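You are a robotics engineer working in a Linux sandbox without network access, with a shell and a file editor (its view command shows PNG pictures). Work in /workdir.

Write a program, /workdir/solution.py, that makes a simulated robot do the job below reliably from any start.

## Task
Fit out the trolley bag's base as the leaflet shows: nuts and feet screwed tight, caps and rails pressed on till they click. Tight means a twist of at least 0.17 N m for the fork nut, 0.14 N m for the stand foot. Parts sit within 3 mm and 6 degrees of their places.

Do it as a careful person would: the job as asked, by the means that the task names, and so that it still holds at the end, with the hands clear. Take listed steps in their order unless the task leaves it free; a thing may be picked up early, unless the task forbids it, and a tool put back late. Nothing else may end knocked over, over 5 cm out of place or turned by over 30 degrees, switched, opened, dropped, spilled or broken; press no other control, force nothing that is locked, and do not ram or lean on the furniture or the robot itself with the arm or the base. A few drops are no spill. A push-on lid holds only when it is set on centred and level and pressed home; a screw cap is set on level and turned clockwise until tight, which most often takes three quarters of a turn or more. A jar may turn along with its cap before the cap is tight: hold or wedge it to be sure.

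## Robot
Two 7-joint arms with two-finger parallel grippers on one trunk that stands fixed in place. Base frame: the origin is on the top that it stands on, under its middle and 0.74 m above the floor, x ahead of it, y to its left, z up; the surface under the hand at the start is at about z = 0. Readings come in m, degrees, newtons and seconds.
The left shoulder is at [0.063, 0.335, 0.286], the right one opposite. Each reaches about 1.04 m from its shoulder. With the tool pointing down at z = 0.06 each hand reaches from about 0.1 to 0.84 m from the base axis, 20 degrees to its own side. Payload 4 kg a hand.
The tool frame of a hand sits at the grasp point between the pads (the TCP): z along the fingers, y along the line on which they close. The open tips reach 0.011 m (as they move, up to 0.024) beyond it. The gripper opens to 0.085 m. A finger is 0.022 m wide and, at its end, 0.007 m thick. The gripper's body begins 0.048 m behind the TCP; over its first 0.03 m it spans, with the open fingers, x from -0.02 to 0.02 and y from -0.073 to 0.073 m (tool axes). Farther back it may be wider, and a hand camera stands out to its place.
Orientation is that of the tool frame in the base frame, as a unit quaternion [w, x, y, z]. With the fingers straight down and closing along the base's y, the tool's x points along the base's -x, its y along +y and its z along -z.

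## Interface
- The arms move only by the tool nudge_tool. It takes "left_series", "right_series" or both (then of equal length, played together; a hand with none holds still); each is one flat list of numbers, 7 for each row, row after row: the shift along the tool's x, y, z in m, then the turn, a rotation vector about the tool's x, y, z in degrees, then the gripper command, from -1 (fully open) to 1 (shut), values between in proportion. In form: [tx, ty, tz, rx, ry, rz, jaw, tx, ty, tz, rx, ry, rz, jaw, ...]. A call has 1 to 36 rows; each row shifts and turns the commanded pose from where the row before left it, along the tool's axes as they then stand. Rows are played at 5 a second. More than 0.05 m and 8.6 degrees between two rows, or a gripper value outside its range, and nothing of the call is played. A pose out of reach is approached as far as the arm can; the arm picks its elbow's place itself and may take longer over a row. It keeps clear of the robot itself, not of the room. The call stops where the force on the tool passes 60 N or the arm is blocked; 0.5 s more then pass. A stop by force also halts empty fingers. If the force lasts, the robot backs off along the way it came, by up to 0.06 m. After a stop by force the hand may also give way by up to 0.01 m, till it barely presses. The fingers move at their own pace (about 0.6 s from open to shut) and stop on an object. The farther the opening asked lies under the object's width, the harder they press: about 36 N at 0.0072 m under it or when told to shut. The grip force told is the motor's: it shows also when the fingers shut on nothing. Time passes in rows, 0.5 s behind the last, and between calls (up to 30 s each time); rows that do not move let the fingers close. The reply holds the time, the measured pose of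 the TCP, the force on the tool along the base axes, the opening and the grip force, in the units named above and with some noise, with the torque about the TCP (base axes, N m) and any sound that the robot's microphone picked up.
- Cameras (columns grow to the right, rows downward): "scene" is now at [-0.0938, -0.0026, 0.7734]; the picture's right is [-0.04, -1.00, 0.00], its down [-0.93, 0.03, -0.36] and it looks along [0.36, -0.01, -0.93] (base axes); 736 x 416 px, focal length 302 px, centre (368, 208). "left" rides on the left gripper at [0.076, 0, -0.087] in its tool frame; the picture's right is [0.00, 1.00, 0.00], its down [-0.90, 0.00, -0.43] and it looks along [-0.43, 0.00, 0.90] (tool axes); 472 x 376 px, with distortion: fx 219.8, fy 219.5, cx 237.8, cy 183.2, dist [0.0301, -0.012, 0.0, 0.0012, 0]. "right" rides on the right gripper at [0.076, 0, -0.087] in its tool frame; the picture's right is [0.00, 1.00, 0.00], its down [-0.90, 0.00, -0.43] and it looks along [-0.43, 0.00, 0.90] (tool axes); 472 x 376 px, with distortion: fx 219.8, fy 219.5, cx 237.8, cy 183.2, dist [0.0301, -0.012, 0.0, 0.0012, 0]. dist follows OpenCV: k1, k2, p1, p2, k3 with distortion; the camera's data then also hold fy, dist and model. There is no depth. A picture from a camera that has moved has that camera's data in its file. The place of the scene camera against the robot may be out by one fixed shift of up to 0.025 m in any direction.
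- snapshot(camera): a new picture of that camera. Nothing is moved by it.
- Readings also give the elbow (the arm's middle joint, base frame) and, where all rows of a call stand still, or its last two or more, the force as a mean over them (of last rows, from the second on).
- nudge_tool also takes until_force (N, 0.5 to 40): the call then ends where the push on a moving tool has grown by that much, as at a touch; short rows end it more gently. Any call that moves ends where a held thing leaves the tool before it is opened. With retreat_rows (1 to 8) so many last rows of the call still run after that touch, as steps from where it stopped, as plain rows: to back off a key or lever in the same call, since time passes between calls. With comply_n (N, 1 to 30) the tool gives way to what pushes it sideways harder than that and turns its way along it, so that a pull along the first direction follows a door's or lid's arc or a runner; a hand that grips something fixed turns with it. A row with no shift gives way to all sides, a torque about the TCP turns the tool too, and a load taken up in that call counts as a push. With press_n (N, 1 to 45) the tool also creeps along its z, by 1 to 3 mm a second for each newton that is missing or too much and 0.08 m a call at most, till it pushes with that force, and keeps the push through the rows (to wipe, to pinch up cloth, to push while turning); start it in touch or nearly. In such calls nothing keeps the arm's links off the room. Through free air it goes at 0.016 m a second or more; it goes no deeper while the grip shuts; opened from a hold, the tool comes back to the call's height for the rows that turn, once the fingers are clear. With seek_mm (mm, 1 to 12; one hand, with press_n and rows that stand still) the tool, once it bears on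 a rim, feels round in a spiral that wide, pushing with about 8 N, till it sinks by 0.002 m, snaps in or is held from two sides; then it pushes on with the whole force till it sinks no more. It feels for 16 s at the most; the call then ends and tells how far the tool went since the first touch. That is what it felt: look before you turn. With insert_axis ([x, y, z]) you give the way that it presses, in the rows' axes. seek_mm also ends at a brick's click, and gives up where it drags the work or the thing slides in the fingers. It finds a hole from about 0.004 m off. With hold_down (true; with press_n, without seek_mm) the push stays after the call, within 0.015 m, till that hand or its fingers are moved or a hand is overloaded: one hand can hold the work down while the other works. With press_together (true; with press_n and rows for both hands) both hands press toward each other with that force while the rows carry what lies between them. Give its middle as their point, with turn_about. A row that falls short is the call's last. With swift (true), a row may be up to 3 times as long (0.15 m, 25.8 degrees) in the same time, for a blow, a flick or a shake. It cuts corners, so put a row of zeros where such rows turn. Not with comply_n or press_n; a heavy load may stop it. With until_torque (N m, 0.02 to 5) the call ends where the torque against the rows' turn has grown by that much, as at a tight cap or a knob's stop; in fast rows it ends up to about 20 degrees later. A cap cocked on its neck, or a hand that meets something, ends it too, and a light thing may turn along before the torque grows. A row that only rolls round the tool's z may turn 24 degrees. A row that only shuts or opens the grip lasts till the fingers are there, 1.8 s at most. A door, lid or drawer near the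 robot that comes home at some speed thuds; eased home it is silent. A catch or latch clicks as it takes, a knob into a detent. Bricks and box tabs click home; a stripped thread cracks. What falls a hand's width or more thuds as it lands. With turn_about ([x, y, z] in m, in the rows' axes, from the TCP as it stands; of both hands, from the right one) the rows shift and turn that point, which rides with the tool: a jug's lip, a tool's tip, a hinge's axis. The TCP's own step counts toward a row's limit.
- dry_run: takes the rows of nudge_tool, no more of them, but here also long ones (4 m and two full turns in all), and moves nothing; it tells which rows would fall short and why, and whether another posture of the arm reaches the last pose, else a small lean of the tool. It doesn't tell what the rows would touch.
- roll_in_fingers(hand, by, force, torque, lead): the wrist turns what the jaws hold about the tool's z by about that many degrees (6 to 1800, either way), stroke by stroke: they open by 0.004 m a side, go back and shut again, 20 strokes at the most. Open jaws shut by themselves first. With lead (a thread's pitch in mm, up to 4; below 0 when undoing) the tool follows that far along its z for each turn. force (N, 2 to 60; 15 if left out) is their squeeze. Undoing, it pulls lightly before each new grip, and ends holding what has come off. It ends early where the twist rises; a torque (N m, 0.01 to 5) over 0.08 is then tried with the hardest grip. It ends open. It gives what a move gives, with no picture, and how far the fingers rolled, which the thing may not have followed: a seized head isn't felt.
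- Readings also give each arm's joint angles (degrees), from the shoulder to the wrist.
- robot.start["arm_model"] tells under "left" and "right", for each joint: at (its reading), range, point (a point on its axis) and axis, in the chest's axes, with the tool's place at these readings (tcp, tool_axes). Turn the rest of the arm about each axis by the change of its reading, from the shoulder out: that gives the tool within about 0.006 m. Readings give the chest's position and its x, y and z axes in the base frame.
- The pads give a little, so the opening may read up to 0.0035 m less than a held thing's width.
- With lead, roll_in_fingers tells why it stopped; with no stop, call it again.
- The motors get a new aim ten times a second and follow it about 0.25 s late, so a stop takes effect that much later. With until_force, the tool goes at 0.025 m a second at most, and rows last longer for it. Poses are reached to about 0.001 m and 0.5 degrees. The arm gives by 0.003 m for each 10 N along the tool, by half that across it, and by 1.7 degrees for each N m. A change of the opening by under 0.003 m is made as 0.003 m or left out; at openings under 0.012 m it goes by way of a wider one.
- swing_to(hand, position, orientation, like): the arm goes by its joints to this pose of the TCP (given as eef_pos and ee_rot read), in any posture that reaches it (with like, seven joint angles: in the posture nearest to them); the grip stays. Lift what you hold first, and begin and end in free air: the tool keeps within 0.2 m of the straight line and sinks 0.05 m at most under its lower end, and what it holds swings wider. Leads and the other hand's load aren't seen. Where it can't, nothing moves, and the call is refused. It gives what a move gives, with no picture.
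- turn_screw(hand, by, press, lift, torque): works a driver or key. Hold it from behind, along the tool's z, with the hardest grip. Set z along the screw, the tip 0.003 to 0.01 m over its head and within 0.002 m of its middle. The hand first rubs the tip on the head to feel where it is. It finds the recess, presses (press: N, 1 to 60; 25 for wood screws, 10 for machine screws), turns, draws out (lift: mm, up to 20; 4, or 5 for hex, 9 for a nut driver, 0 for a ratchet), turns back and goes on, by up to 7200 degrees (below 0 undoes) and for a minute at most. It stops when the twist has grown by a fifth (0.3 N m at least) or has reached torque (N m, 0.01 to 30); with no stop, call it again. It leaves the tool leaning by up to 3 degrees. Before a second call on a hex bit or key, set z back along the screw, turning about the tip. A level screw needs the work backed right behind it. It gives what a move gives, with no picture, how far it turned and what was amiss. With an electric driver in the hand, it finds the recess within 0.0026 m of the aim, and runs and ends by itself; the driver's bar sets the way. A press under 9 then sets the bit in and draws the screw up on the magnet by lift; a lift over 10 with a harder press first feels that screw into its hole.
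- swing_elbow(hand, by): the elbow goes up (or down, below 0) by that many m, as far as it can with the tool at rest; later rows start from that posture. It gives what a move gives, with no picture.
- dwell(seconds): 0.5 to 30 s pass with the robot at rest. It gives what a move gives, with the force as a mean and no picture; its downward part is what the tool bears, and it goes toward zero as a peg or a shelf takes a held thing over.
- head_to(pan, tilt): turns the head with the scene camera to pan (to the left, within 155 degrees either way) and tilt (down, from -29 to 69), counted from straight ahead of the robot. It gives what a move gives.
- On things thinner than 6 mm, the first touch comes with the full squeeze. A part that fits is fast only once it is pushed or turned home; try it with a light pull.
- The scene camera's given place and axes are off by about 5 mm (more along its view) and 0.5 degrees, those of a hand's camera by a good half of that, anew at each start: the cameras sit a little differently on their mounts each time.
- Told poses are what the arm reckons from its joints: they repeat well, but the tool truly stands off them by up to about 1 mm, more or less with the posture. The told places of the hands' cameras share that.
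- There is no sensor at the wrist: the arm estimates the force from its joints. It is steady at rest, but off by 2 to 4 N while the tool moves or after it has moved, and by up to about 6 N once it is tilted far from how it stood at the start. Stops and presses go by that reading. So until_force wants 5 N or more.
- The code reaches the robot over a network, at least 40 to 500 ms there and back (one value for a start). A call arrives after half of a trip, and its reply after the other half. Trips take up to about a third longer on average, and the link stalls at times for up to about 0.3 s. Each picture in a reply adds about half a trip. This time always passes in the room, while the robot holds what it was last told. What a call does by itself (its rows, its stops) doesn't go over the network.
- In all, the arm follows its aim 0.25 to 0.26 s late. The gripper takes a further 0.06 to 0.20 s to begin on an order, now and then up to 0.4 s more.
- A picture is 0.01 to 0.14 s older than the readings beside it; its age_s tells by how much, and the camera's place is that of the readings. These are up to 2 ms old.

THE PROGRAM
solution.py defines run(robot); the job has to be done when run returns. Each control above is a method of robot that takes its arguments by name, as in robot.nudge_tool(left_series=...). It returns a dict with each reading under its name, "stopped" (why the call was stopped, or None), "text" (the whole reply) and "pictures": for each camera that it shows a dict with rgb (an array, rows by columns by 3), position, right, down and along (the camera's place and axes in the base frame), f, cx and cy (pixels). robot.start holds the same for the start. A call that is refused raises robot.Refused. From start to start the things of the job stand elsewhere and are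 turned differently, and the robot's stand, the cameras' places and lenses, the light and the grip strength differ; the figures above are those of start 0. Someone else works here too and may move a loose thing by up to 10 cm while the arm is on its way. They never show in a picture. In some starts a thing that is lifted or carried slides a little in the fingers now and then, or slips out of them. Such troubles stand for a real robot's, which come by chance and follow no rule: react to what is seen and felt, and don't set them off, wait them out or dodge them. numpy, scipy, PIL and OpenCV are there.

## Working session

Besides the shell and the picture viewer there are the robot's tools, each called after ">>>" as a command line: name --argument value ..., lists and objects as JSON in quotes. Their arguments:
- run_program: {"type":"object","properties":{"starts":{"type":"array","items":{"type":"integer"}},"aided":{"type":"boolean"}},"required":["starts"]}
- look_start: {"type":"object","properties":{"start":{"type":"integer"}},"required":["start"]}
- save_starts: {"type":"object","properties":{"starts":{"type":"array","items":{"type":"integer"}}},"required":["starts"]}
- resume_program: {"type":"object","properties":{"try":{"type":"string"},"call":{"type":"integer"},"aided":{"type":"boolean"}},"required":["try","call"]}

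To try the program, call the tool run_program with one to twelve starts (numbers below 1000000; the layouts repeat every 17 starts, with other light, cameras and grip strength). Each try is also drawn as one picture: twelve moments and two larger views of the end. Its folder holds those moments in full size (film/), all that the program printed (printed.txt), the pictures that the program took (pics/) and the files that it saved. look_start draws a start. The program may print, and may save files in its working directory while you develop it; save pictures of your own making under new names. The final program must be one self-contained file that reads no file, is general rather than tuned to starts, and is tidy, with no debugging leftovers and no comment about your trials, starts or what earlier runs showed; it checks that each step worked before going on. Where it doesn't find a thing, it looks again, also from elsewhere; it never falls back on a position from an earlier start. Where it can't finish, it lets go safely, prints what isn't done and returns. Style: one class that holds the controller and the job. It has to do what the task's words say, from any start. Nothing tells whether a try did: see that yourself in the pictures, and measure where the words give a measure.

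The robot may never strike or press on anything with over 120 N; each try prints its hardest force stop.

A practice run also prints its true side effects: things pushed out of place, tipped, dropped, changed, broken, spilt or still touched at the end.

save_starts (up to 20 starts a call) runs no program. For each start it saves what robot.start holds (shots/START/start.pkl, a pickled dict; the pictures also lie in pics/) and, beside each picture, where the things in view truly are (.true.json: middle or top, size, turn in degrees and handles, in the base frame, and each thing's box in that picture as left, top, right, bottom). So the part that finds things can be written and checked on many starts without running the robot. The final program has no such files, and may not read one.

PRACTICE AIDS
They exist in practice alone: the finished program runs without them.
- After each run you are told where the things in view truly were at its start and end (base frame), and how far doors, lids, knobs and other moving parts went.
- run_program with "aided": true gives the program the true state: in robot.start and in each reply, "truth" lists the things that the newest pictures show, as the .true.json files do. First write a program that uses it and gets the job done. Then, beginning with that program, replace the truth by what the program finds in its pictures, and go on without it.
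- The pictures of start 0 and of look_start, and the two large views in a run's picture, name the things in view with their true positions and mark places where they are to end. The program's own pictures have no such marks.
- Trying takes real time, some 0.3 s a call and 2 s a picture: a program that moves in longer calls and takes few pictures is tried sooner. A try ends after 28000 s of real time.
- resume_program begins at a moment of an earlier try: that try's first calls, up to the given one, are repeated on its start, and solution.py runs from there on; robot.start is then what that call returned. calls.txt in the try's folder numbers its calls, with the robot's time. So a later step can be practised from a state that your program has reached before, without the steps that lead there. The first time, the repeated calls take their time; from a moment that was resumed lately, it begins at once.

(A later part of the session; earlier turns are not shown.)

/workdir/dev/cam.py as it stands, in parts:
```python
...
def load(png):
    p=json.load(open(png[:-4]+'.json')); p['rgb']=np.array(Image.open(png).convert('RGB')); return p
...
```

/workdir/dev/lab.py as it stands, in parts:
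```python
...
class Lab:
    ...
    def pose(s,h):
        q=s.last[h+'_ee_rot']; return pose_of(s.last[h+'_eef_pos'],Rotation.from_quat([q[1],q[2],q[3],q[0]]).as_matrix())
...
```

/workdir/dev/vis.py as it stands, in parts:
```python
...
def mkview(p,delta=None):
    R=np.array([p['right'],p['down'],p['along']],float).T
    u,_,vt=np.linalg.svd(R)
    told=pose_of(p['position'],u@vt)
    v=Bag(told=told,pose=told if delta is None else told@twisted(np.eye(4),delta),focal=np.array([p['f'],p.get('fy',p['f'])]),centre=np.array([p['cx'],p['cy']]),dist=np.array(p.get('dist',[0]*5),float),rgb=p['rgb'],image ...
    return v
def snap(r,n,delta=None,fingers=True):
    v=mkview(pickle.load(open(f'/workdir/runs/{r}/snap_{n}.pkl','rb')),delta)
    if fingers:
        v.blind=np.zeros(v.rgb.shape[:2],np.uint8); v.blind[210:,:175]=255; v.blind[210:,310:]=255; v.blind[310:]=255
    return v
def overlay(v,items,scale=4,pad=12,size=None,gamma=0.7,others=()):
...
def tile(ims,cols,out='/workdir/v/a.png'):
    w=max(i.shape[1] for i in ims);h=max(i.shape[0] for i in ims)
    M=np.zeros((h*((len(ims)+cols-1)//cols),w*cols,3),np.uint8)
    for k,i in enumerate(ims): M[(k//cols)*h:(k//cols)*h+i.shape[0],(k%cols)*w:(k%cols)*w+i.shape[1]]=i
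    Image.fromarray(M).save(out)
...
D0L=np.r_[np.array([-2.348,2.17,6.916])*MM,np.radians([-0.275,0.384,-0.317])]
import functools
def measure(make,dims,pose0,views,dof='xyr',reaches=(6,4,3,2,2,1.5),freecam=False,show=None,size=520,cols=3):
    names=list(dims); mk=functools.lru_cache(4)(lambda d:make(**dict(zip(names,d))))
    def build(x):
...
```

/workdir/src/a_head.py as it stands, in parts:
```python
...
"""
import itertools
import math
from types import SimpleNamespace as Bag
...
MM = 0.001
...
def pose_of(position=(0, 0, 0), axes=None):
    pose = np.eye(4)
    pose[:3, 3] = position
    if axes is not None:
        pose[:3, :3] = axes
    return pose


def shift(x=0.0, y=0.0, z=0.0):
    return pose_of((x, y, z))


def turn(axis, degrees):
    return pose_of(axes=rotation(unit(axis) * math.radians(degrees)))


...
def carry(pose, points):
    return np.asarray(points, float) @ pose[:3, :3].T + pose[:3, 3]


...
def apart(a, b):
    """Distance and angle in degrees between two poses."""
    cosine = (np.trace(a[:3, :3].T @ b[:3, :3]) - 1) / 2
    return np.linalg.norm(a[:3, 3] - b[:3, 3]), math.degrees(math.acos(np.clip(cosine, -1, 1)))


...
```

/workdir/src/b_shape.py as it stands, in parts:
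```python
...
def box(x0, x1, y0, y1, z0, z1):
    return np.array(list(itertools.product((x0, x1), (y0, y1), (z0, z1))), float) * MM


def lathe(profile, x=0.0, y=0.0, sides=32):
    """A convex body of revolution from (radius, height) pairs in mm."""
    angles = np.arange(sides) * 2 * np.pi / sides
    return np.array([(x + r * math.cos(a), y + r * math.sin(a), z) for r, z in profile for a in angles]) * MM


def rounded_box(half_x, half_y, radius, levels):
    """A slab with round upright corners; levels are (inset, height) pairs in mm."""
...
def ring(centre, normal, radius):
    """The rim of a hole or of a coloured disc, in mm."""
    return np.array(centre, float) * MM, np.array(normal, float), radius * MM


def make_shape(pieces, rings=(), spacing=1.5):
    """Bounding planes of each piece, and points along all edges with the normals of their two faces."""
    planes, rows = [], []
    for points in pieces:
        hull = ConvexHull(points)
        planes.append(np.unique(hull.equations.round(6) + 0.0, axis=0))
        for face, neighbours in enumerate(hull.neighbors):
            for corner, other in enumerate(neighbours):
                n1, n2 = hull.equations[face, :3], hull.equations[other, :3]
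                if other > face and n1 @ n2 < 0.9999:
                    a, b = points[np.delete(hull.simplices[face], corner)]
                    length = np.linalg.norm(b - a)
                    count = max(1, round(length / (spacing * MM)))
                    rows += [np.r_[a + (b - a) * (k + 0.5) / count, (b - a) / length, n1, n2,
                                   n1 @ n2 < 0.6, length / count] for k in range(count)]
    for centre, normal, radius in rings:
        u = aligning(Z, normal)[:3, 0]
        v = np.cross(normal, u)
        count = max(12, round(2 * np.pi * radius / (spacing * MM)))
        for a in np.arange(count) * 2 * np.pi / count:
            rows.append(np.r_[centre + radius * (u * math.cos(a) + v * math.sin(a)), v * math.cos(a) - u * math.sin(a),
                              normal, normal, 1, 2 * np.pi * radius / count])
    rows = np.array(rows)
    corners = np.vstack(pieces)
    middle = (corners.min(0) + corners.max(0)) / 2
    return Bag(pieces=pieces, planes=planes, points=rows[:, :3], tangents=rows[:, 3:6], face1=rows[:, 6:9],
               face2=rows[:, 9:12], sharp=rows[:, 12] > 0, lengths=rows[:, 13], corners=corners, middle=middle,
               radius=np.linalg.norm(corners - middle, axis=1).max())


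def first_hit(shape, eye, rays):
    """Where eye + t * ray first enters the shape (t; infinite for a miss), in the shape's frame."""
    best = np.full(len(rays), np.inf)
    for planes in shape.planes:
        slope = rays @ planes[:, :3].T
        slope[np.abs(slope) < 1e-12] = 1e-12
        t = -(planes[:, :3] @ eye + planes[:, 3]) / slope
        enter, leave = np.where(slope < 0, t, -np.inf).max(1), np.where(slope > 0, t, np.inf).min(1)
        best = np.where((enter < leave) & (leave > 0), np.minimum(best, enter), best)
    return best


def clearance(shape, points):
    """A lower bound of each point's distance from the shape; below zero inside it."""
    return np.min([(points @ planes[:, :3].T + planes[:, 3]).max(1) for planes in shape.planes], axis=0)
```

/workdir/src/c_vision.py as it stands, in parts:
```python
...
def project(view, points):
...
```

View /workdir/v/a.png

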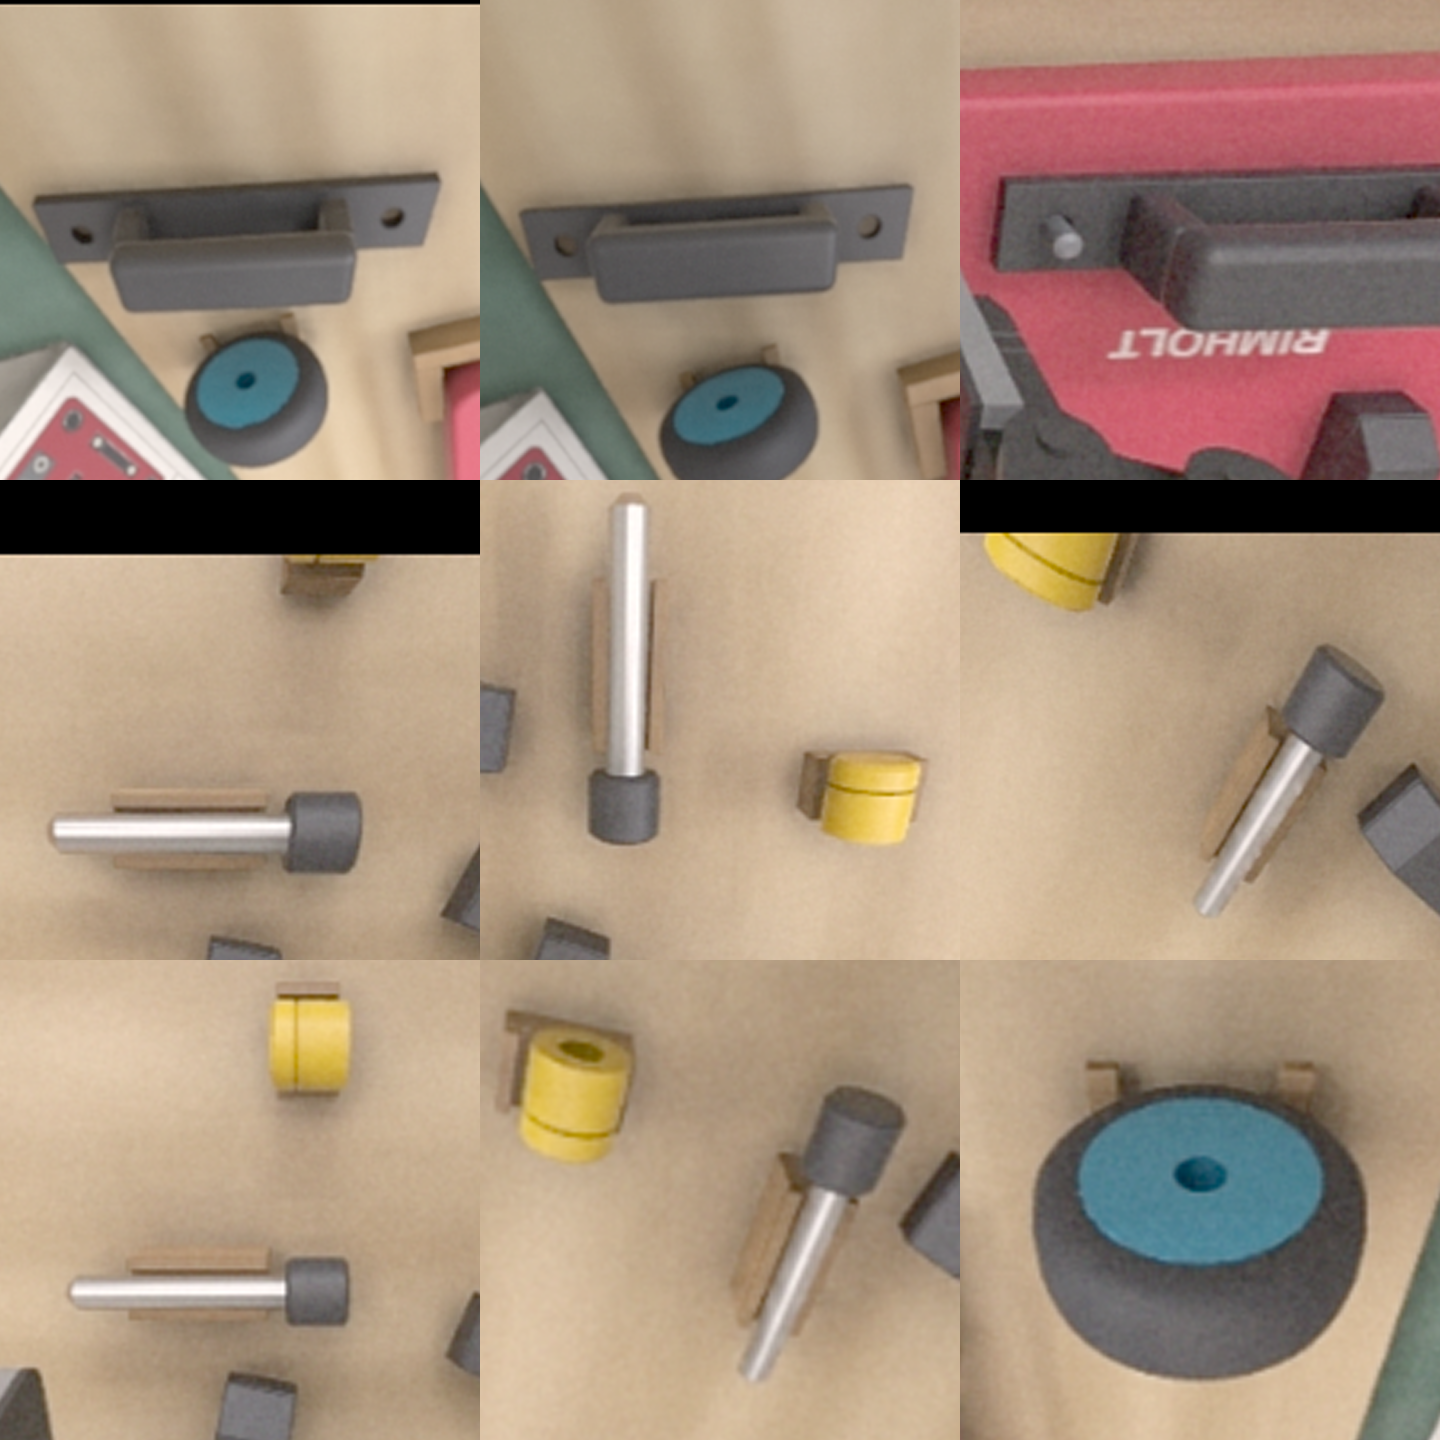

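```bash
cd /workdir && cat > dev/m9.py <<'E'
exec(open('/workdir/dev/vis.py').read())
r='006_start0'
DR=np.r_[np.array([5,-0.66,-2.6])*MM,np.radians([-0.04,-0.75,0.4])]
V=lambda nm,ks,D=D0L,r=r:[snap(r,f'{nm}{k}',D) for k in ks]
ims=[]
def M(tag,*a,**k):
    print('--',tag); x,sh,po=measure(*a,**k); ims.extend(overlay(v,[(sh,po)],size=480) for v in a[3][:3]); print(po[:3,3])
def handle(l,w,b,H,c,p0,p1,pw):
    return make_shape([box(-60,60,-11,11,0,5),rounded_box(l,w,2,[(c,b),(0,b+c),(0,H-c),(c,H)]),box(p0,p1,-pw,pw,5,b),box(-p1,-p0,-pw,pw,5,b)],[ring((s*48,0,5),Z,3.6) for s in (1,-1)])
M('handle',handle,dict(l=33,w=10,b=25,H=34,c=1.5,p0=24,p1=33,pw=8),shift(0.442,-0.302,0.009)@turn(Z,163),V('handle',[0,1],DR,'012_start0')+V('han',[2,1,0,3],DR,'004_start0'))
def plate(s,R,a,b,t,y0,y1):
    n=np.array([s*0.7071,-0.7071]); d=np.array([s*0.7071,0.7071])
    return np.array([(p[0],y,p[1]) for u in (a,b) for k in (R,R+t) for p in [n*k+d*u] for y in (y0,y1)])*MM
def cap(b,t,y0,y1,R,L):
    c=carry(turn(X,90),lathe([(R,-L/2),(R,L/2-1),(R-1,L/2)]))
    return make_shape([c,plate(1,9,-9,b,t,y0,y1),plate(-1,9,-9,b,t,y0,y1)])
M('cap',cap,dict(b=4,t=3,y0=-7,y1=7,R=9,L=16),shift(0.267,0.23,0.026),V('ac',[0,1])+V('pin',[1])+[snap('003_start0','p7',D0L),snap('003_start0','p8',D0L)],dof='z')
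def pin(b,t,y0,y1,r,R,h,L):
    c=carry(turn(X,90),lathe([(R-1,-h),(R,1-h),(R,0)])); s=carry(turn(X,90),lathe([(r,0),(r,L-1.6),(r-1.6,L)]))
    return make_shape([c,s,plate(1,4,-4,b,t,y0,y1),plate(-1,4,-4,b,t,y0,y1)])
M('pin',pin,dict(b=4,t=3,y0=-38,y1=-3,r=3.8,R=8,h=14,L=49),shift(0.32,0.208+0.0175,0.027),V('pin',[0,1,2])+V('ac',[0,1]),dof='z')
tile(ims,3)
E
python3 dev/m9.py
```

```text
-- handle
rms 0.154 inl 0.7862069089999836 n 2294
[-1.039  0.966  1.208  0.004 -0.004 -0.297  0.     0.     0.     0.     0.     0.   ]
{'l': 33.01, 'w': 9.33, 'b': 22.32, 'H': 31.83, 'c': 0.27, 'p0': 24.93, 'p1': 32.85, 'pw': 8.79}
[ 0.441 -0.301  0.01 ]
-- cap
rms 0.147 inl 0.7869805851278974 n 493
[-0.472  0.315 -0.83  -0.003 -0.001 -0.279  0.     0.     0.     0.     0.     0.   ]
{'b': 3.85, 't': 2.5, 'y0': -6.75, 'y1': 6.63, 'R': 8.97, 'L': 15.84}
[0.267 0.23  0.025]
-- pin
rms 0.179 inl 0.6671601156232921 n 1207
[ 0.22  -0.319 -1.295 -0.002  0.001 -0.348  0.     0.     0.     0.     0.     0.   ]
{'b': 2.61, 't': 3.15, 'y0': -36.55, 'y1': -4.53, 'r': 3.58, 'R': 7.78, 'h': 13.72, 'L': 48.99}
[0.32  0.225 0.026]
```

View /workdir/v/a.png

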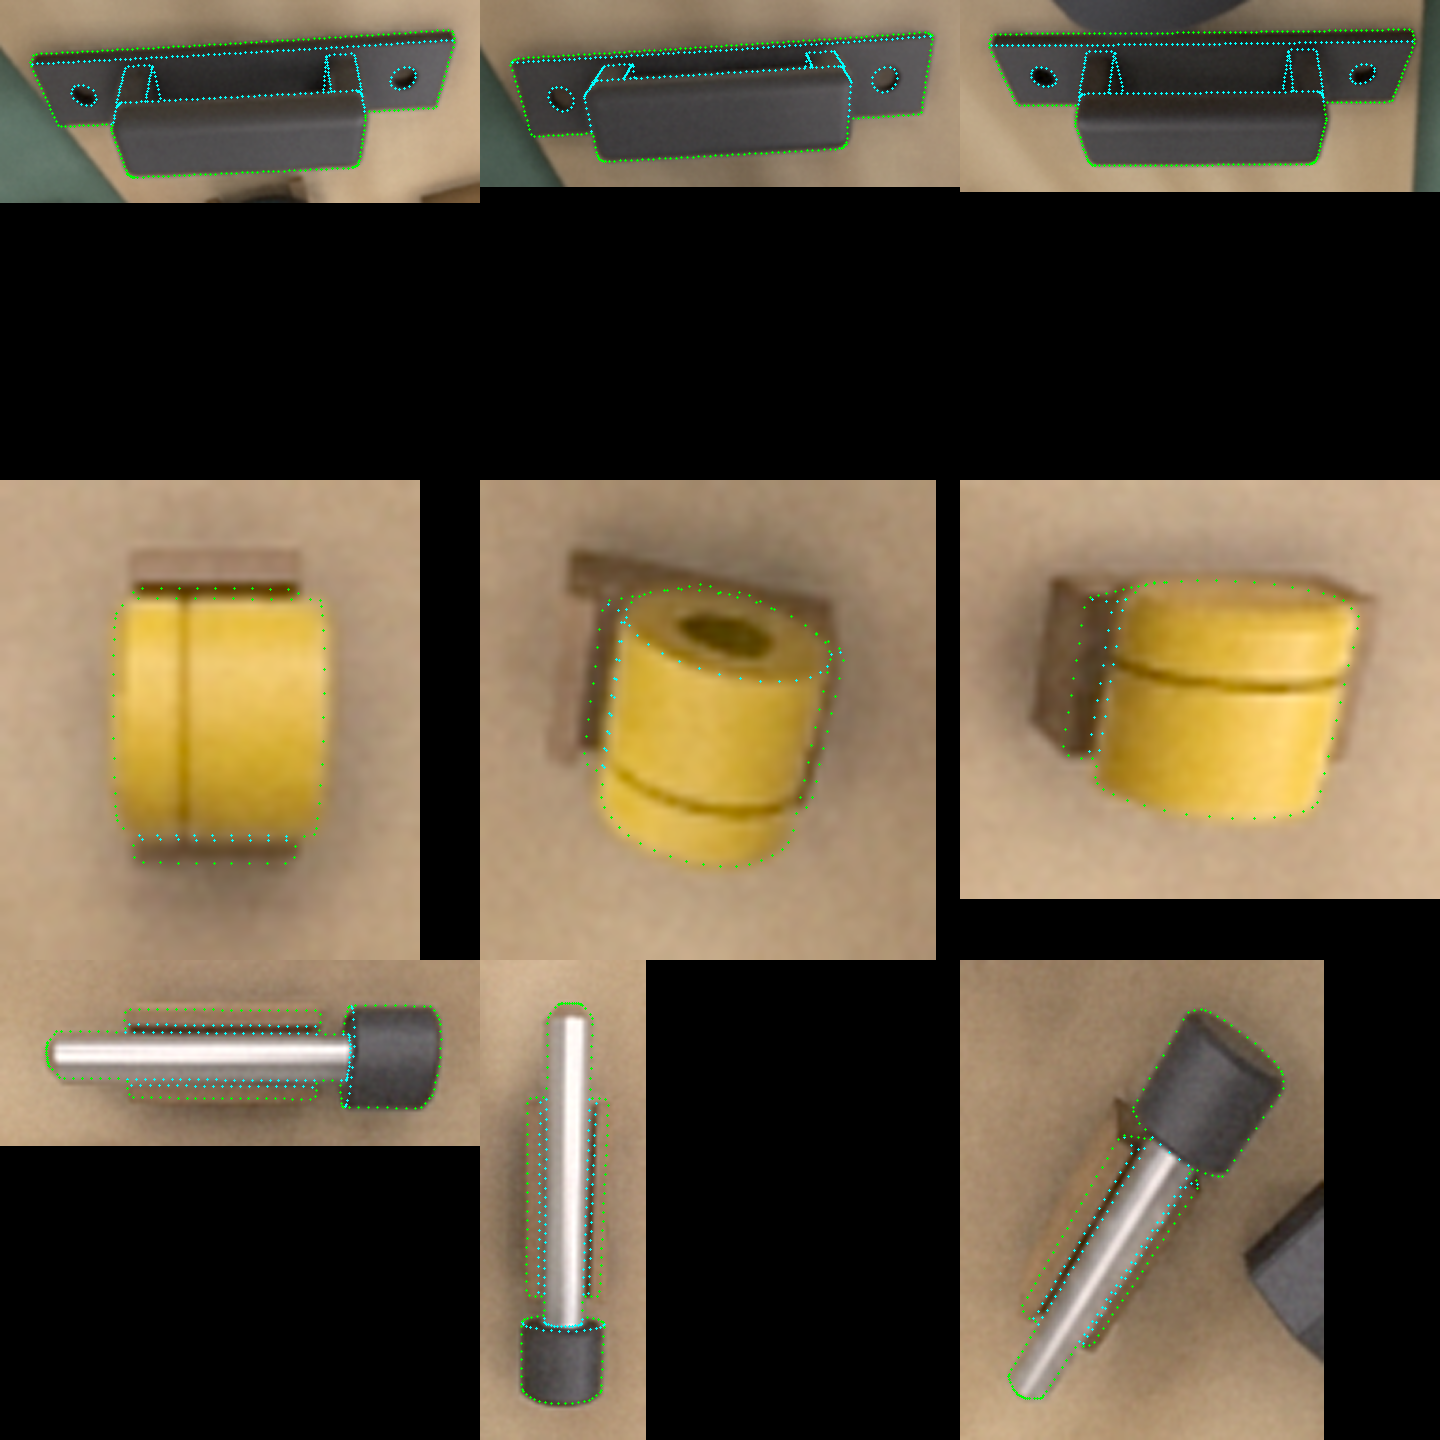

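```bash
cd /workdir && cat > dev/m9.py <<'E'
exec(open('/workdir/dev/vis.py').read())
r='006_start0'
V=lambda nm,ks,D=D0L,r=r:[snap(r,f'{nm}{k}',D) for k in ks]
ims=[]
def M(tag,*a,**k):
    print('--',tag); x,sh,po=measure(*a,**k); ims.extend(overlay(v,[(sh,po)],size=380,gamma=0.55) for v in a[3][:4]); print(po[:3,3])
def cap(xi,xo,zt,y1,zb):
    R=9;L=16
    c=carry(turn(X,90),lathe([(R,-L/2),(R,L/2-1),(R-1,L/2)]))
    return make_shape([c,box(xi,xo,-y1,y1,zb,zt),box(-xo,-xi,-y1,y1,zb,zt),box(-xi,xi,-y1,y1,zb,-9)])
for zt in (-3,-7):
  M('cap',cap,dict(xi=9,xo=12,zt=zt,y1=6.7,zb=-17),shift(0.2665,0.2303,0.0252),V('ac',[0,1])+V('pin',[1,0])+[snap('003_start0','p7',D0L),snap('003_start0','p8',D0L)],dof='z',reaches=(3,2,2,1.5))
tile(ims,4)
E
python3 dev/m9.py
```

```text
-- cap
rms 0.177 inl 0.7661435055773921 n 730
[ 0.001 -0.024 -0.085  0.004  0.005 -0.384  0.     0.     0.     0.     0.     0.   ]
{'xi': 9.12, 'xo': 10.9, 'zt': -3.61, 'y1': 6.59, 'zb': -17.08}
[0.267 0.23  0.025]
-- cap
rms 0.168 inl 0.7315125401027309 n 756
[-0.113 -0.056  0.015 -0.012  0.012 -0.068  0.     0.     0.     0.     0.     0.   ]
{'xi': 9.02, 'xo': 11.29, 'zt': -6.98, 'y1': 7.21, 'zb': -15.66}
[0.266 0.23  0.025]
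```

View /workdir/v/a.png

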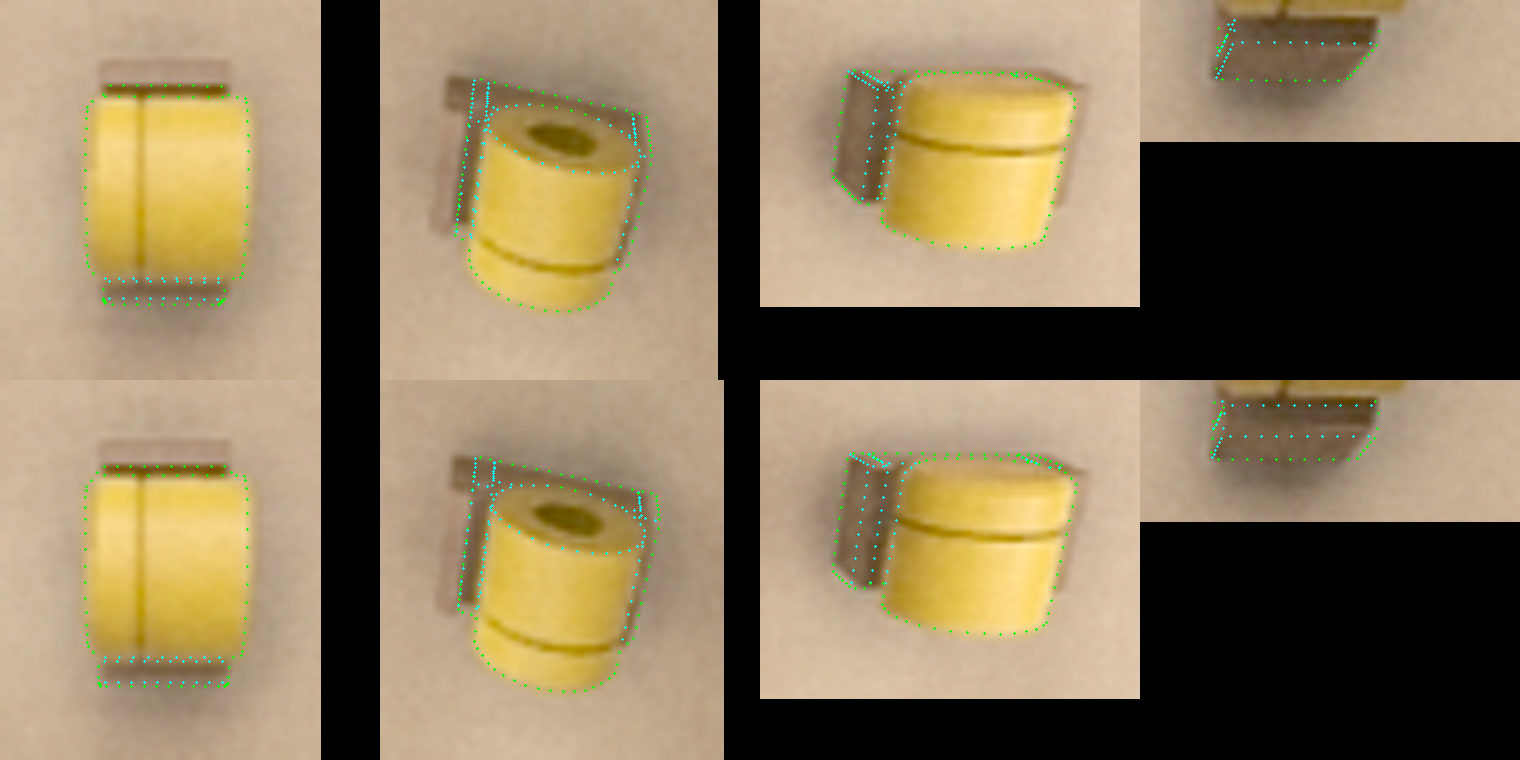

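```bash
cd /workdir && sed -i 's/for zt in (-3,-7):/for zt in (-5,-10):/; s/dict(xi=9,xo=12,zt=zt/dict(xi=10.5,xo=14.5,zt=zt/' dev/m9.py && python3 dev/m9.py
```

```text
-- cap
rms 0.173 inl 0.745346062134427 n 852
[ 0.072 -0.068 -0.136 -0.013 -0.008 -0.203  0.     0.     0.     0.     0.     0.   ]
{'xi': 10.07, 'xo': 14.31, 'zt': -6.88, 'y1': 6.89, 'zb': -16.43}
[0.267 0.23  0.025]
-- cap
rms 0.172 inl 0.7870449723490908 n 815
[ 0.06  -0.051 -0.106 -0.01  -0.002  0.164  0.     0.     0.     0.     0.     0.   ]
{'xi': 9.1, 'xo': 14.53, 'zt': -9.55, 'y1': 7.1, 'zb': -15.85}
[0.267 0.23  0.025]
```

View /workdir/v/a.png

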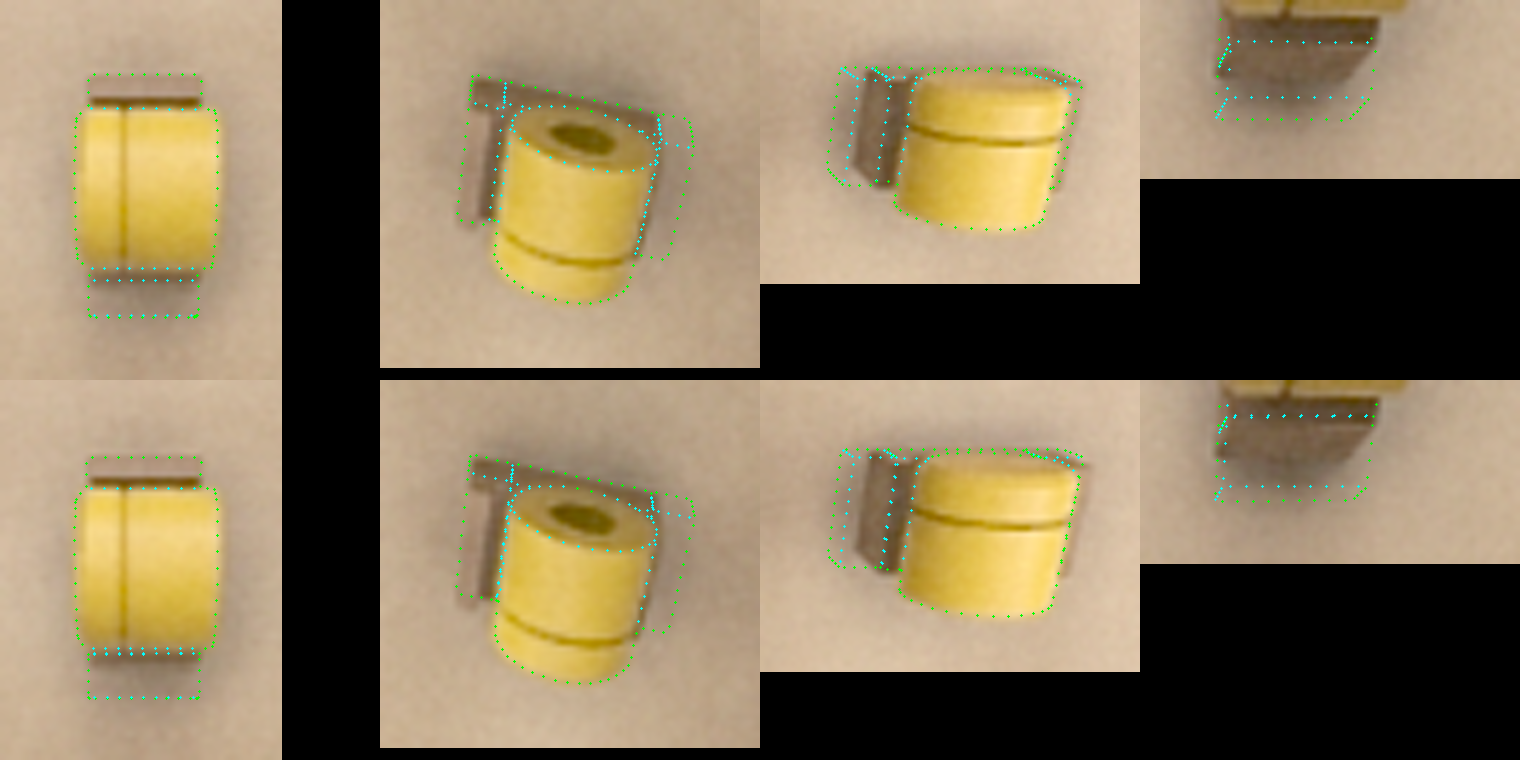

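```bash
cd /workdir && python3 - <<'E'
import re
s=open('src/a_head.py').read()
s=s.replace("import itertools\n","import functools\nimport itertools\n")
open('src/a_head.py','w').write(s)
s=open('src/b_shape.py').read()
s=s.replace('''def first_hit(''','''def skin(pieces, spacing):
    """Points all over the surface of convex pieces, about so many mm apart."""
    points = []
    for piece in pieces:
        for a, b, c in piece[ConvexHull(piece).simplices]:
            count = math.ceil(max(np.linalg.norm([b - a, c - a, c - b], axis=1)) / (0.6 * spacing * MM))
            shares = np.argwhere(np.tri(count + 1)[::-1]) / count
            points.append(a + shares @ [b - a, c - a])
    points = np.vstack(points)
    middle = points.mean(0)
    points = points[np.argsort(-np.linalg.norm(points - middle, axis=1))]
    return points[np.unique((points / (spacing * MM)).round(), axis=0, return_index=True)[1]]


def first_hit(''')
s=s.replace('''    return Bag(pieces=pieces, planes=planes, points''','''    return Bag(pieces=pieces, planes=planes, low=corners.min(0), high=corners.max(0), points''')
s+='''def gap_to(shape, pose, points, within):
    """The least clearance of the points from a placed shape, if under `within`."""
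    local = (points - pose[:3, 3]) @ pose[:3, :3]
    near = local[((local > shape.low - within) & (local < shape.high + within)).all(1)]
    return min(within, clearance(shape, near).min()) if len(near) else within


def along_segment(a, b, points):
    """Each point's distance from the segment between a and b."""
    share = np.clip((points - a) @ (b - a) / ((b - a) @ (b - a)), 0, 1)
    return np.linalg.norm(points - a - share[:, None] * (b - a), axis=1)


'''
open('src/b_shape.py','w').write(s)
s=open('src/d_arm.py').read()
s+='''def tip_reach(width):
    """How far the finger tips reach beyond the TCP at this opening."""
    return (math.sqrt(57.5 ** 2 - (width / MM / 2 - 5.7) ** 2) - 33) * MM


@functools.lru_cache(None)
def hand_model(millimetres):
    """The hand at this opening in the tool frame: its convex pieces, and points on its fingers and on its body."""
    gap, tip = millimetres / 2, tip_reach(millimetres * MM) / MM
    knuckle = 60 + 15 * millimetres / 85
    finger = [box(-11, 11, gap, gap + 7.5, tip - 38, tip), box(-8, 8, gap + 7, gap + 15, tip - 45, tip - 13)]
    link = np.array([(x, y, z) for x in (-19.5, 19.5) for y, z in (
        (gap + 3, tip - 39), (gap + 19, tip - 37), (gap + 32, tip - 49), (knuckle, -67), (knuckle - 8, -92), (8, -56))]) * MM
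    fingers = finger + [piece * (1, -1, 1) for piece in finger]
    body = [link, link * (1, -1, 1), box(-20, 20, -40, 40, -80, -48), lathe([(38, -170), (38, -72)], sides=12),
            box(30, 97, -15, 15, -118, -84), box(-55, -28, -22, 22, -118, -84), box(0, 80, -44, 44, -168, -140)]
    return Bag(pieces=fingers + body[:4], fingers=skin(fingers, 3.5), body=skin(body, 10))


'''
open('src/d_arm.py','w').write(s)
E
cat > dev/m10.py <<'E'
exec(open('/workdir/dev/vis.py').read())
ims=[]
def draw(v,pieces,pose):
    im=cv2.resize((255*(v.rgb/255.)**0.5).astype(np.uint8),None,fx=1.6,fy=1.6,interpolation=cv2.INTER_CUBIC)
    for p in pieces:
        q=project(v,carry(pose,skin([p],4)))
        cv2.polylines(im,[cv2.convexHull(((q+0.5)*1.6-0.5).round().astype(np.int32))],True,(0,255,0),1)
    return im
def tp(rd,h):
    q=rd[h+'_ee_rot']; return pose_of(rd[h+'_eef_pos'],Rotation.from_quat([q[1],q[2],q[3],q[0]]).as_matrix())
DR=np.r_[np.array([5,-0.66,-2.6])*MM,np.radians([-0.04,-0.75,0.4])]
for n,D in [('own30',D0L),('own0',D0L),('pin1',D0L),('hand0',DR),('hand1',DR),('hand2',DR)]:
    p=pickle.load(open(f'/workdir/runs/006_start0/snap_{n}.pkl','rb')); rd=p['readings']
    m=hand_model(round(rd['left_gripper_width']*1000))
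    pieces=m.pieces if D is D0L else m.pieces+[box(30, 97, -15, 15, -118, -84), box(-55, -28, -22, 22, -118, -84), box(0, 80, -44, 44, -168, -140)]
    ims.append(draw(mkview(p,D),pieces,tp(rd,'left')))
print(len(m.fingers),len(m.body))
tile(ims,2)
E
python3 dev/m10.py
```

```text
628 1098
```

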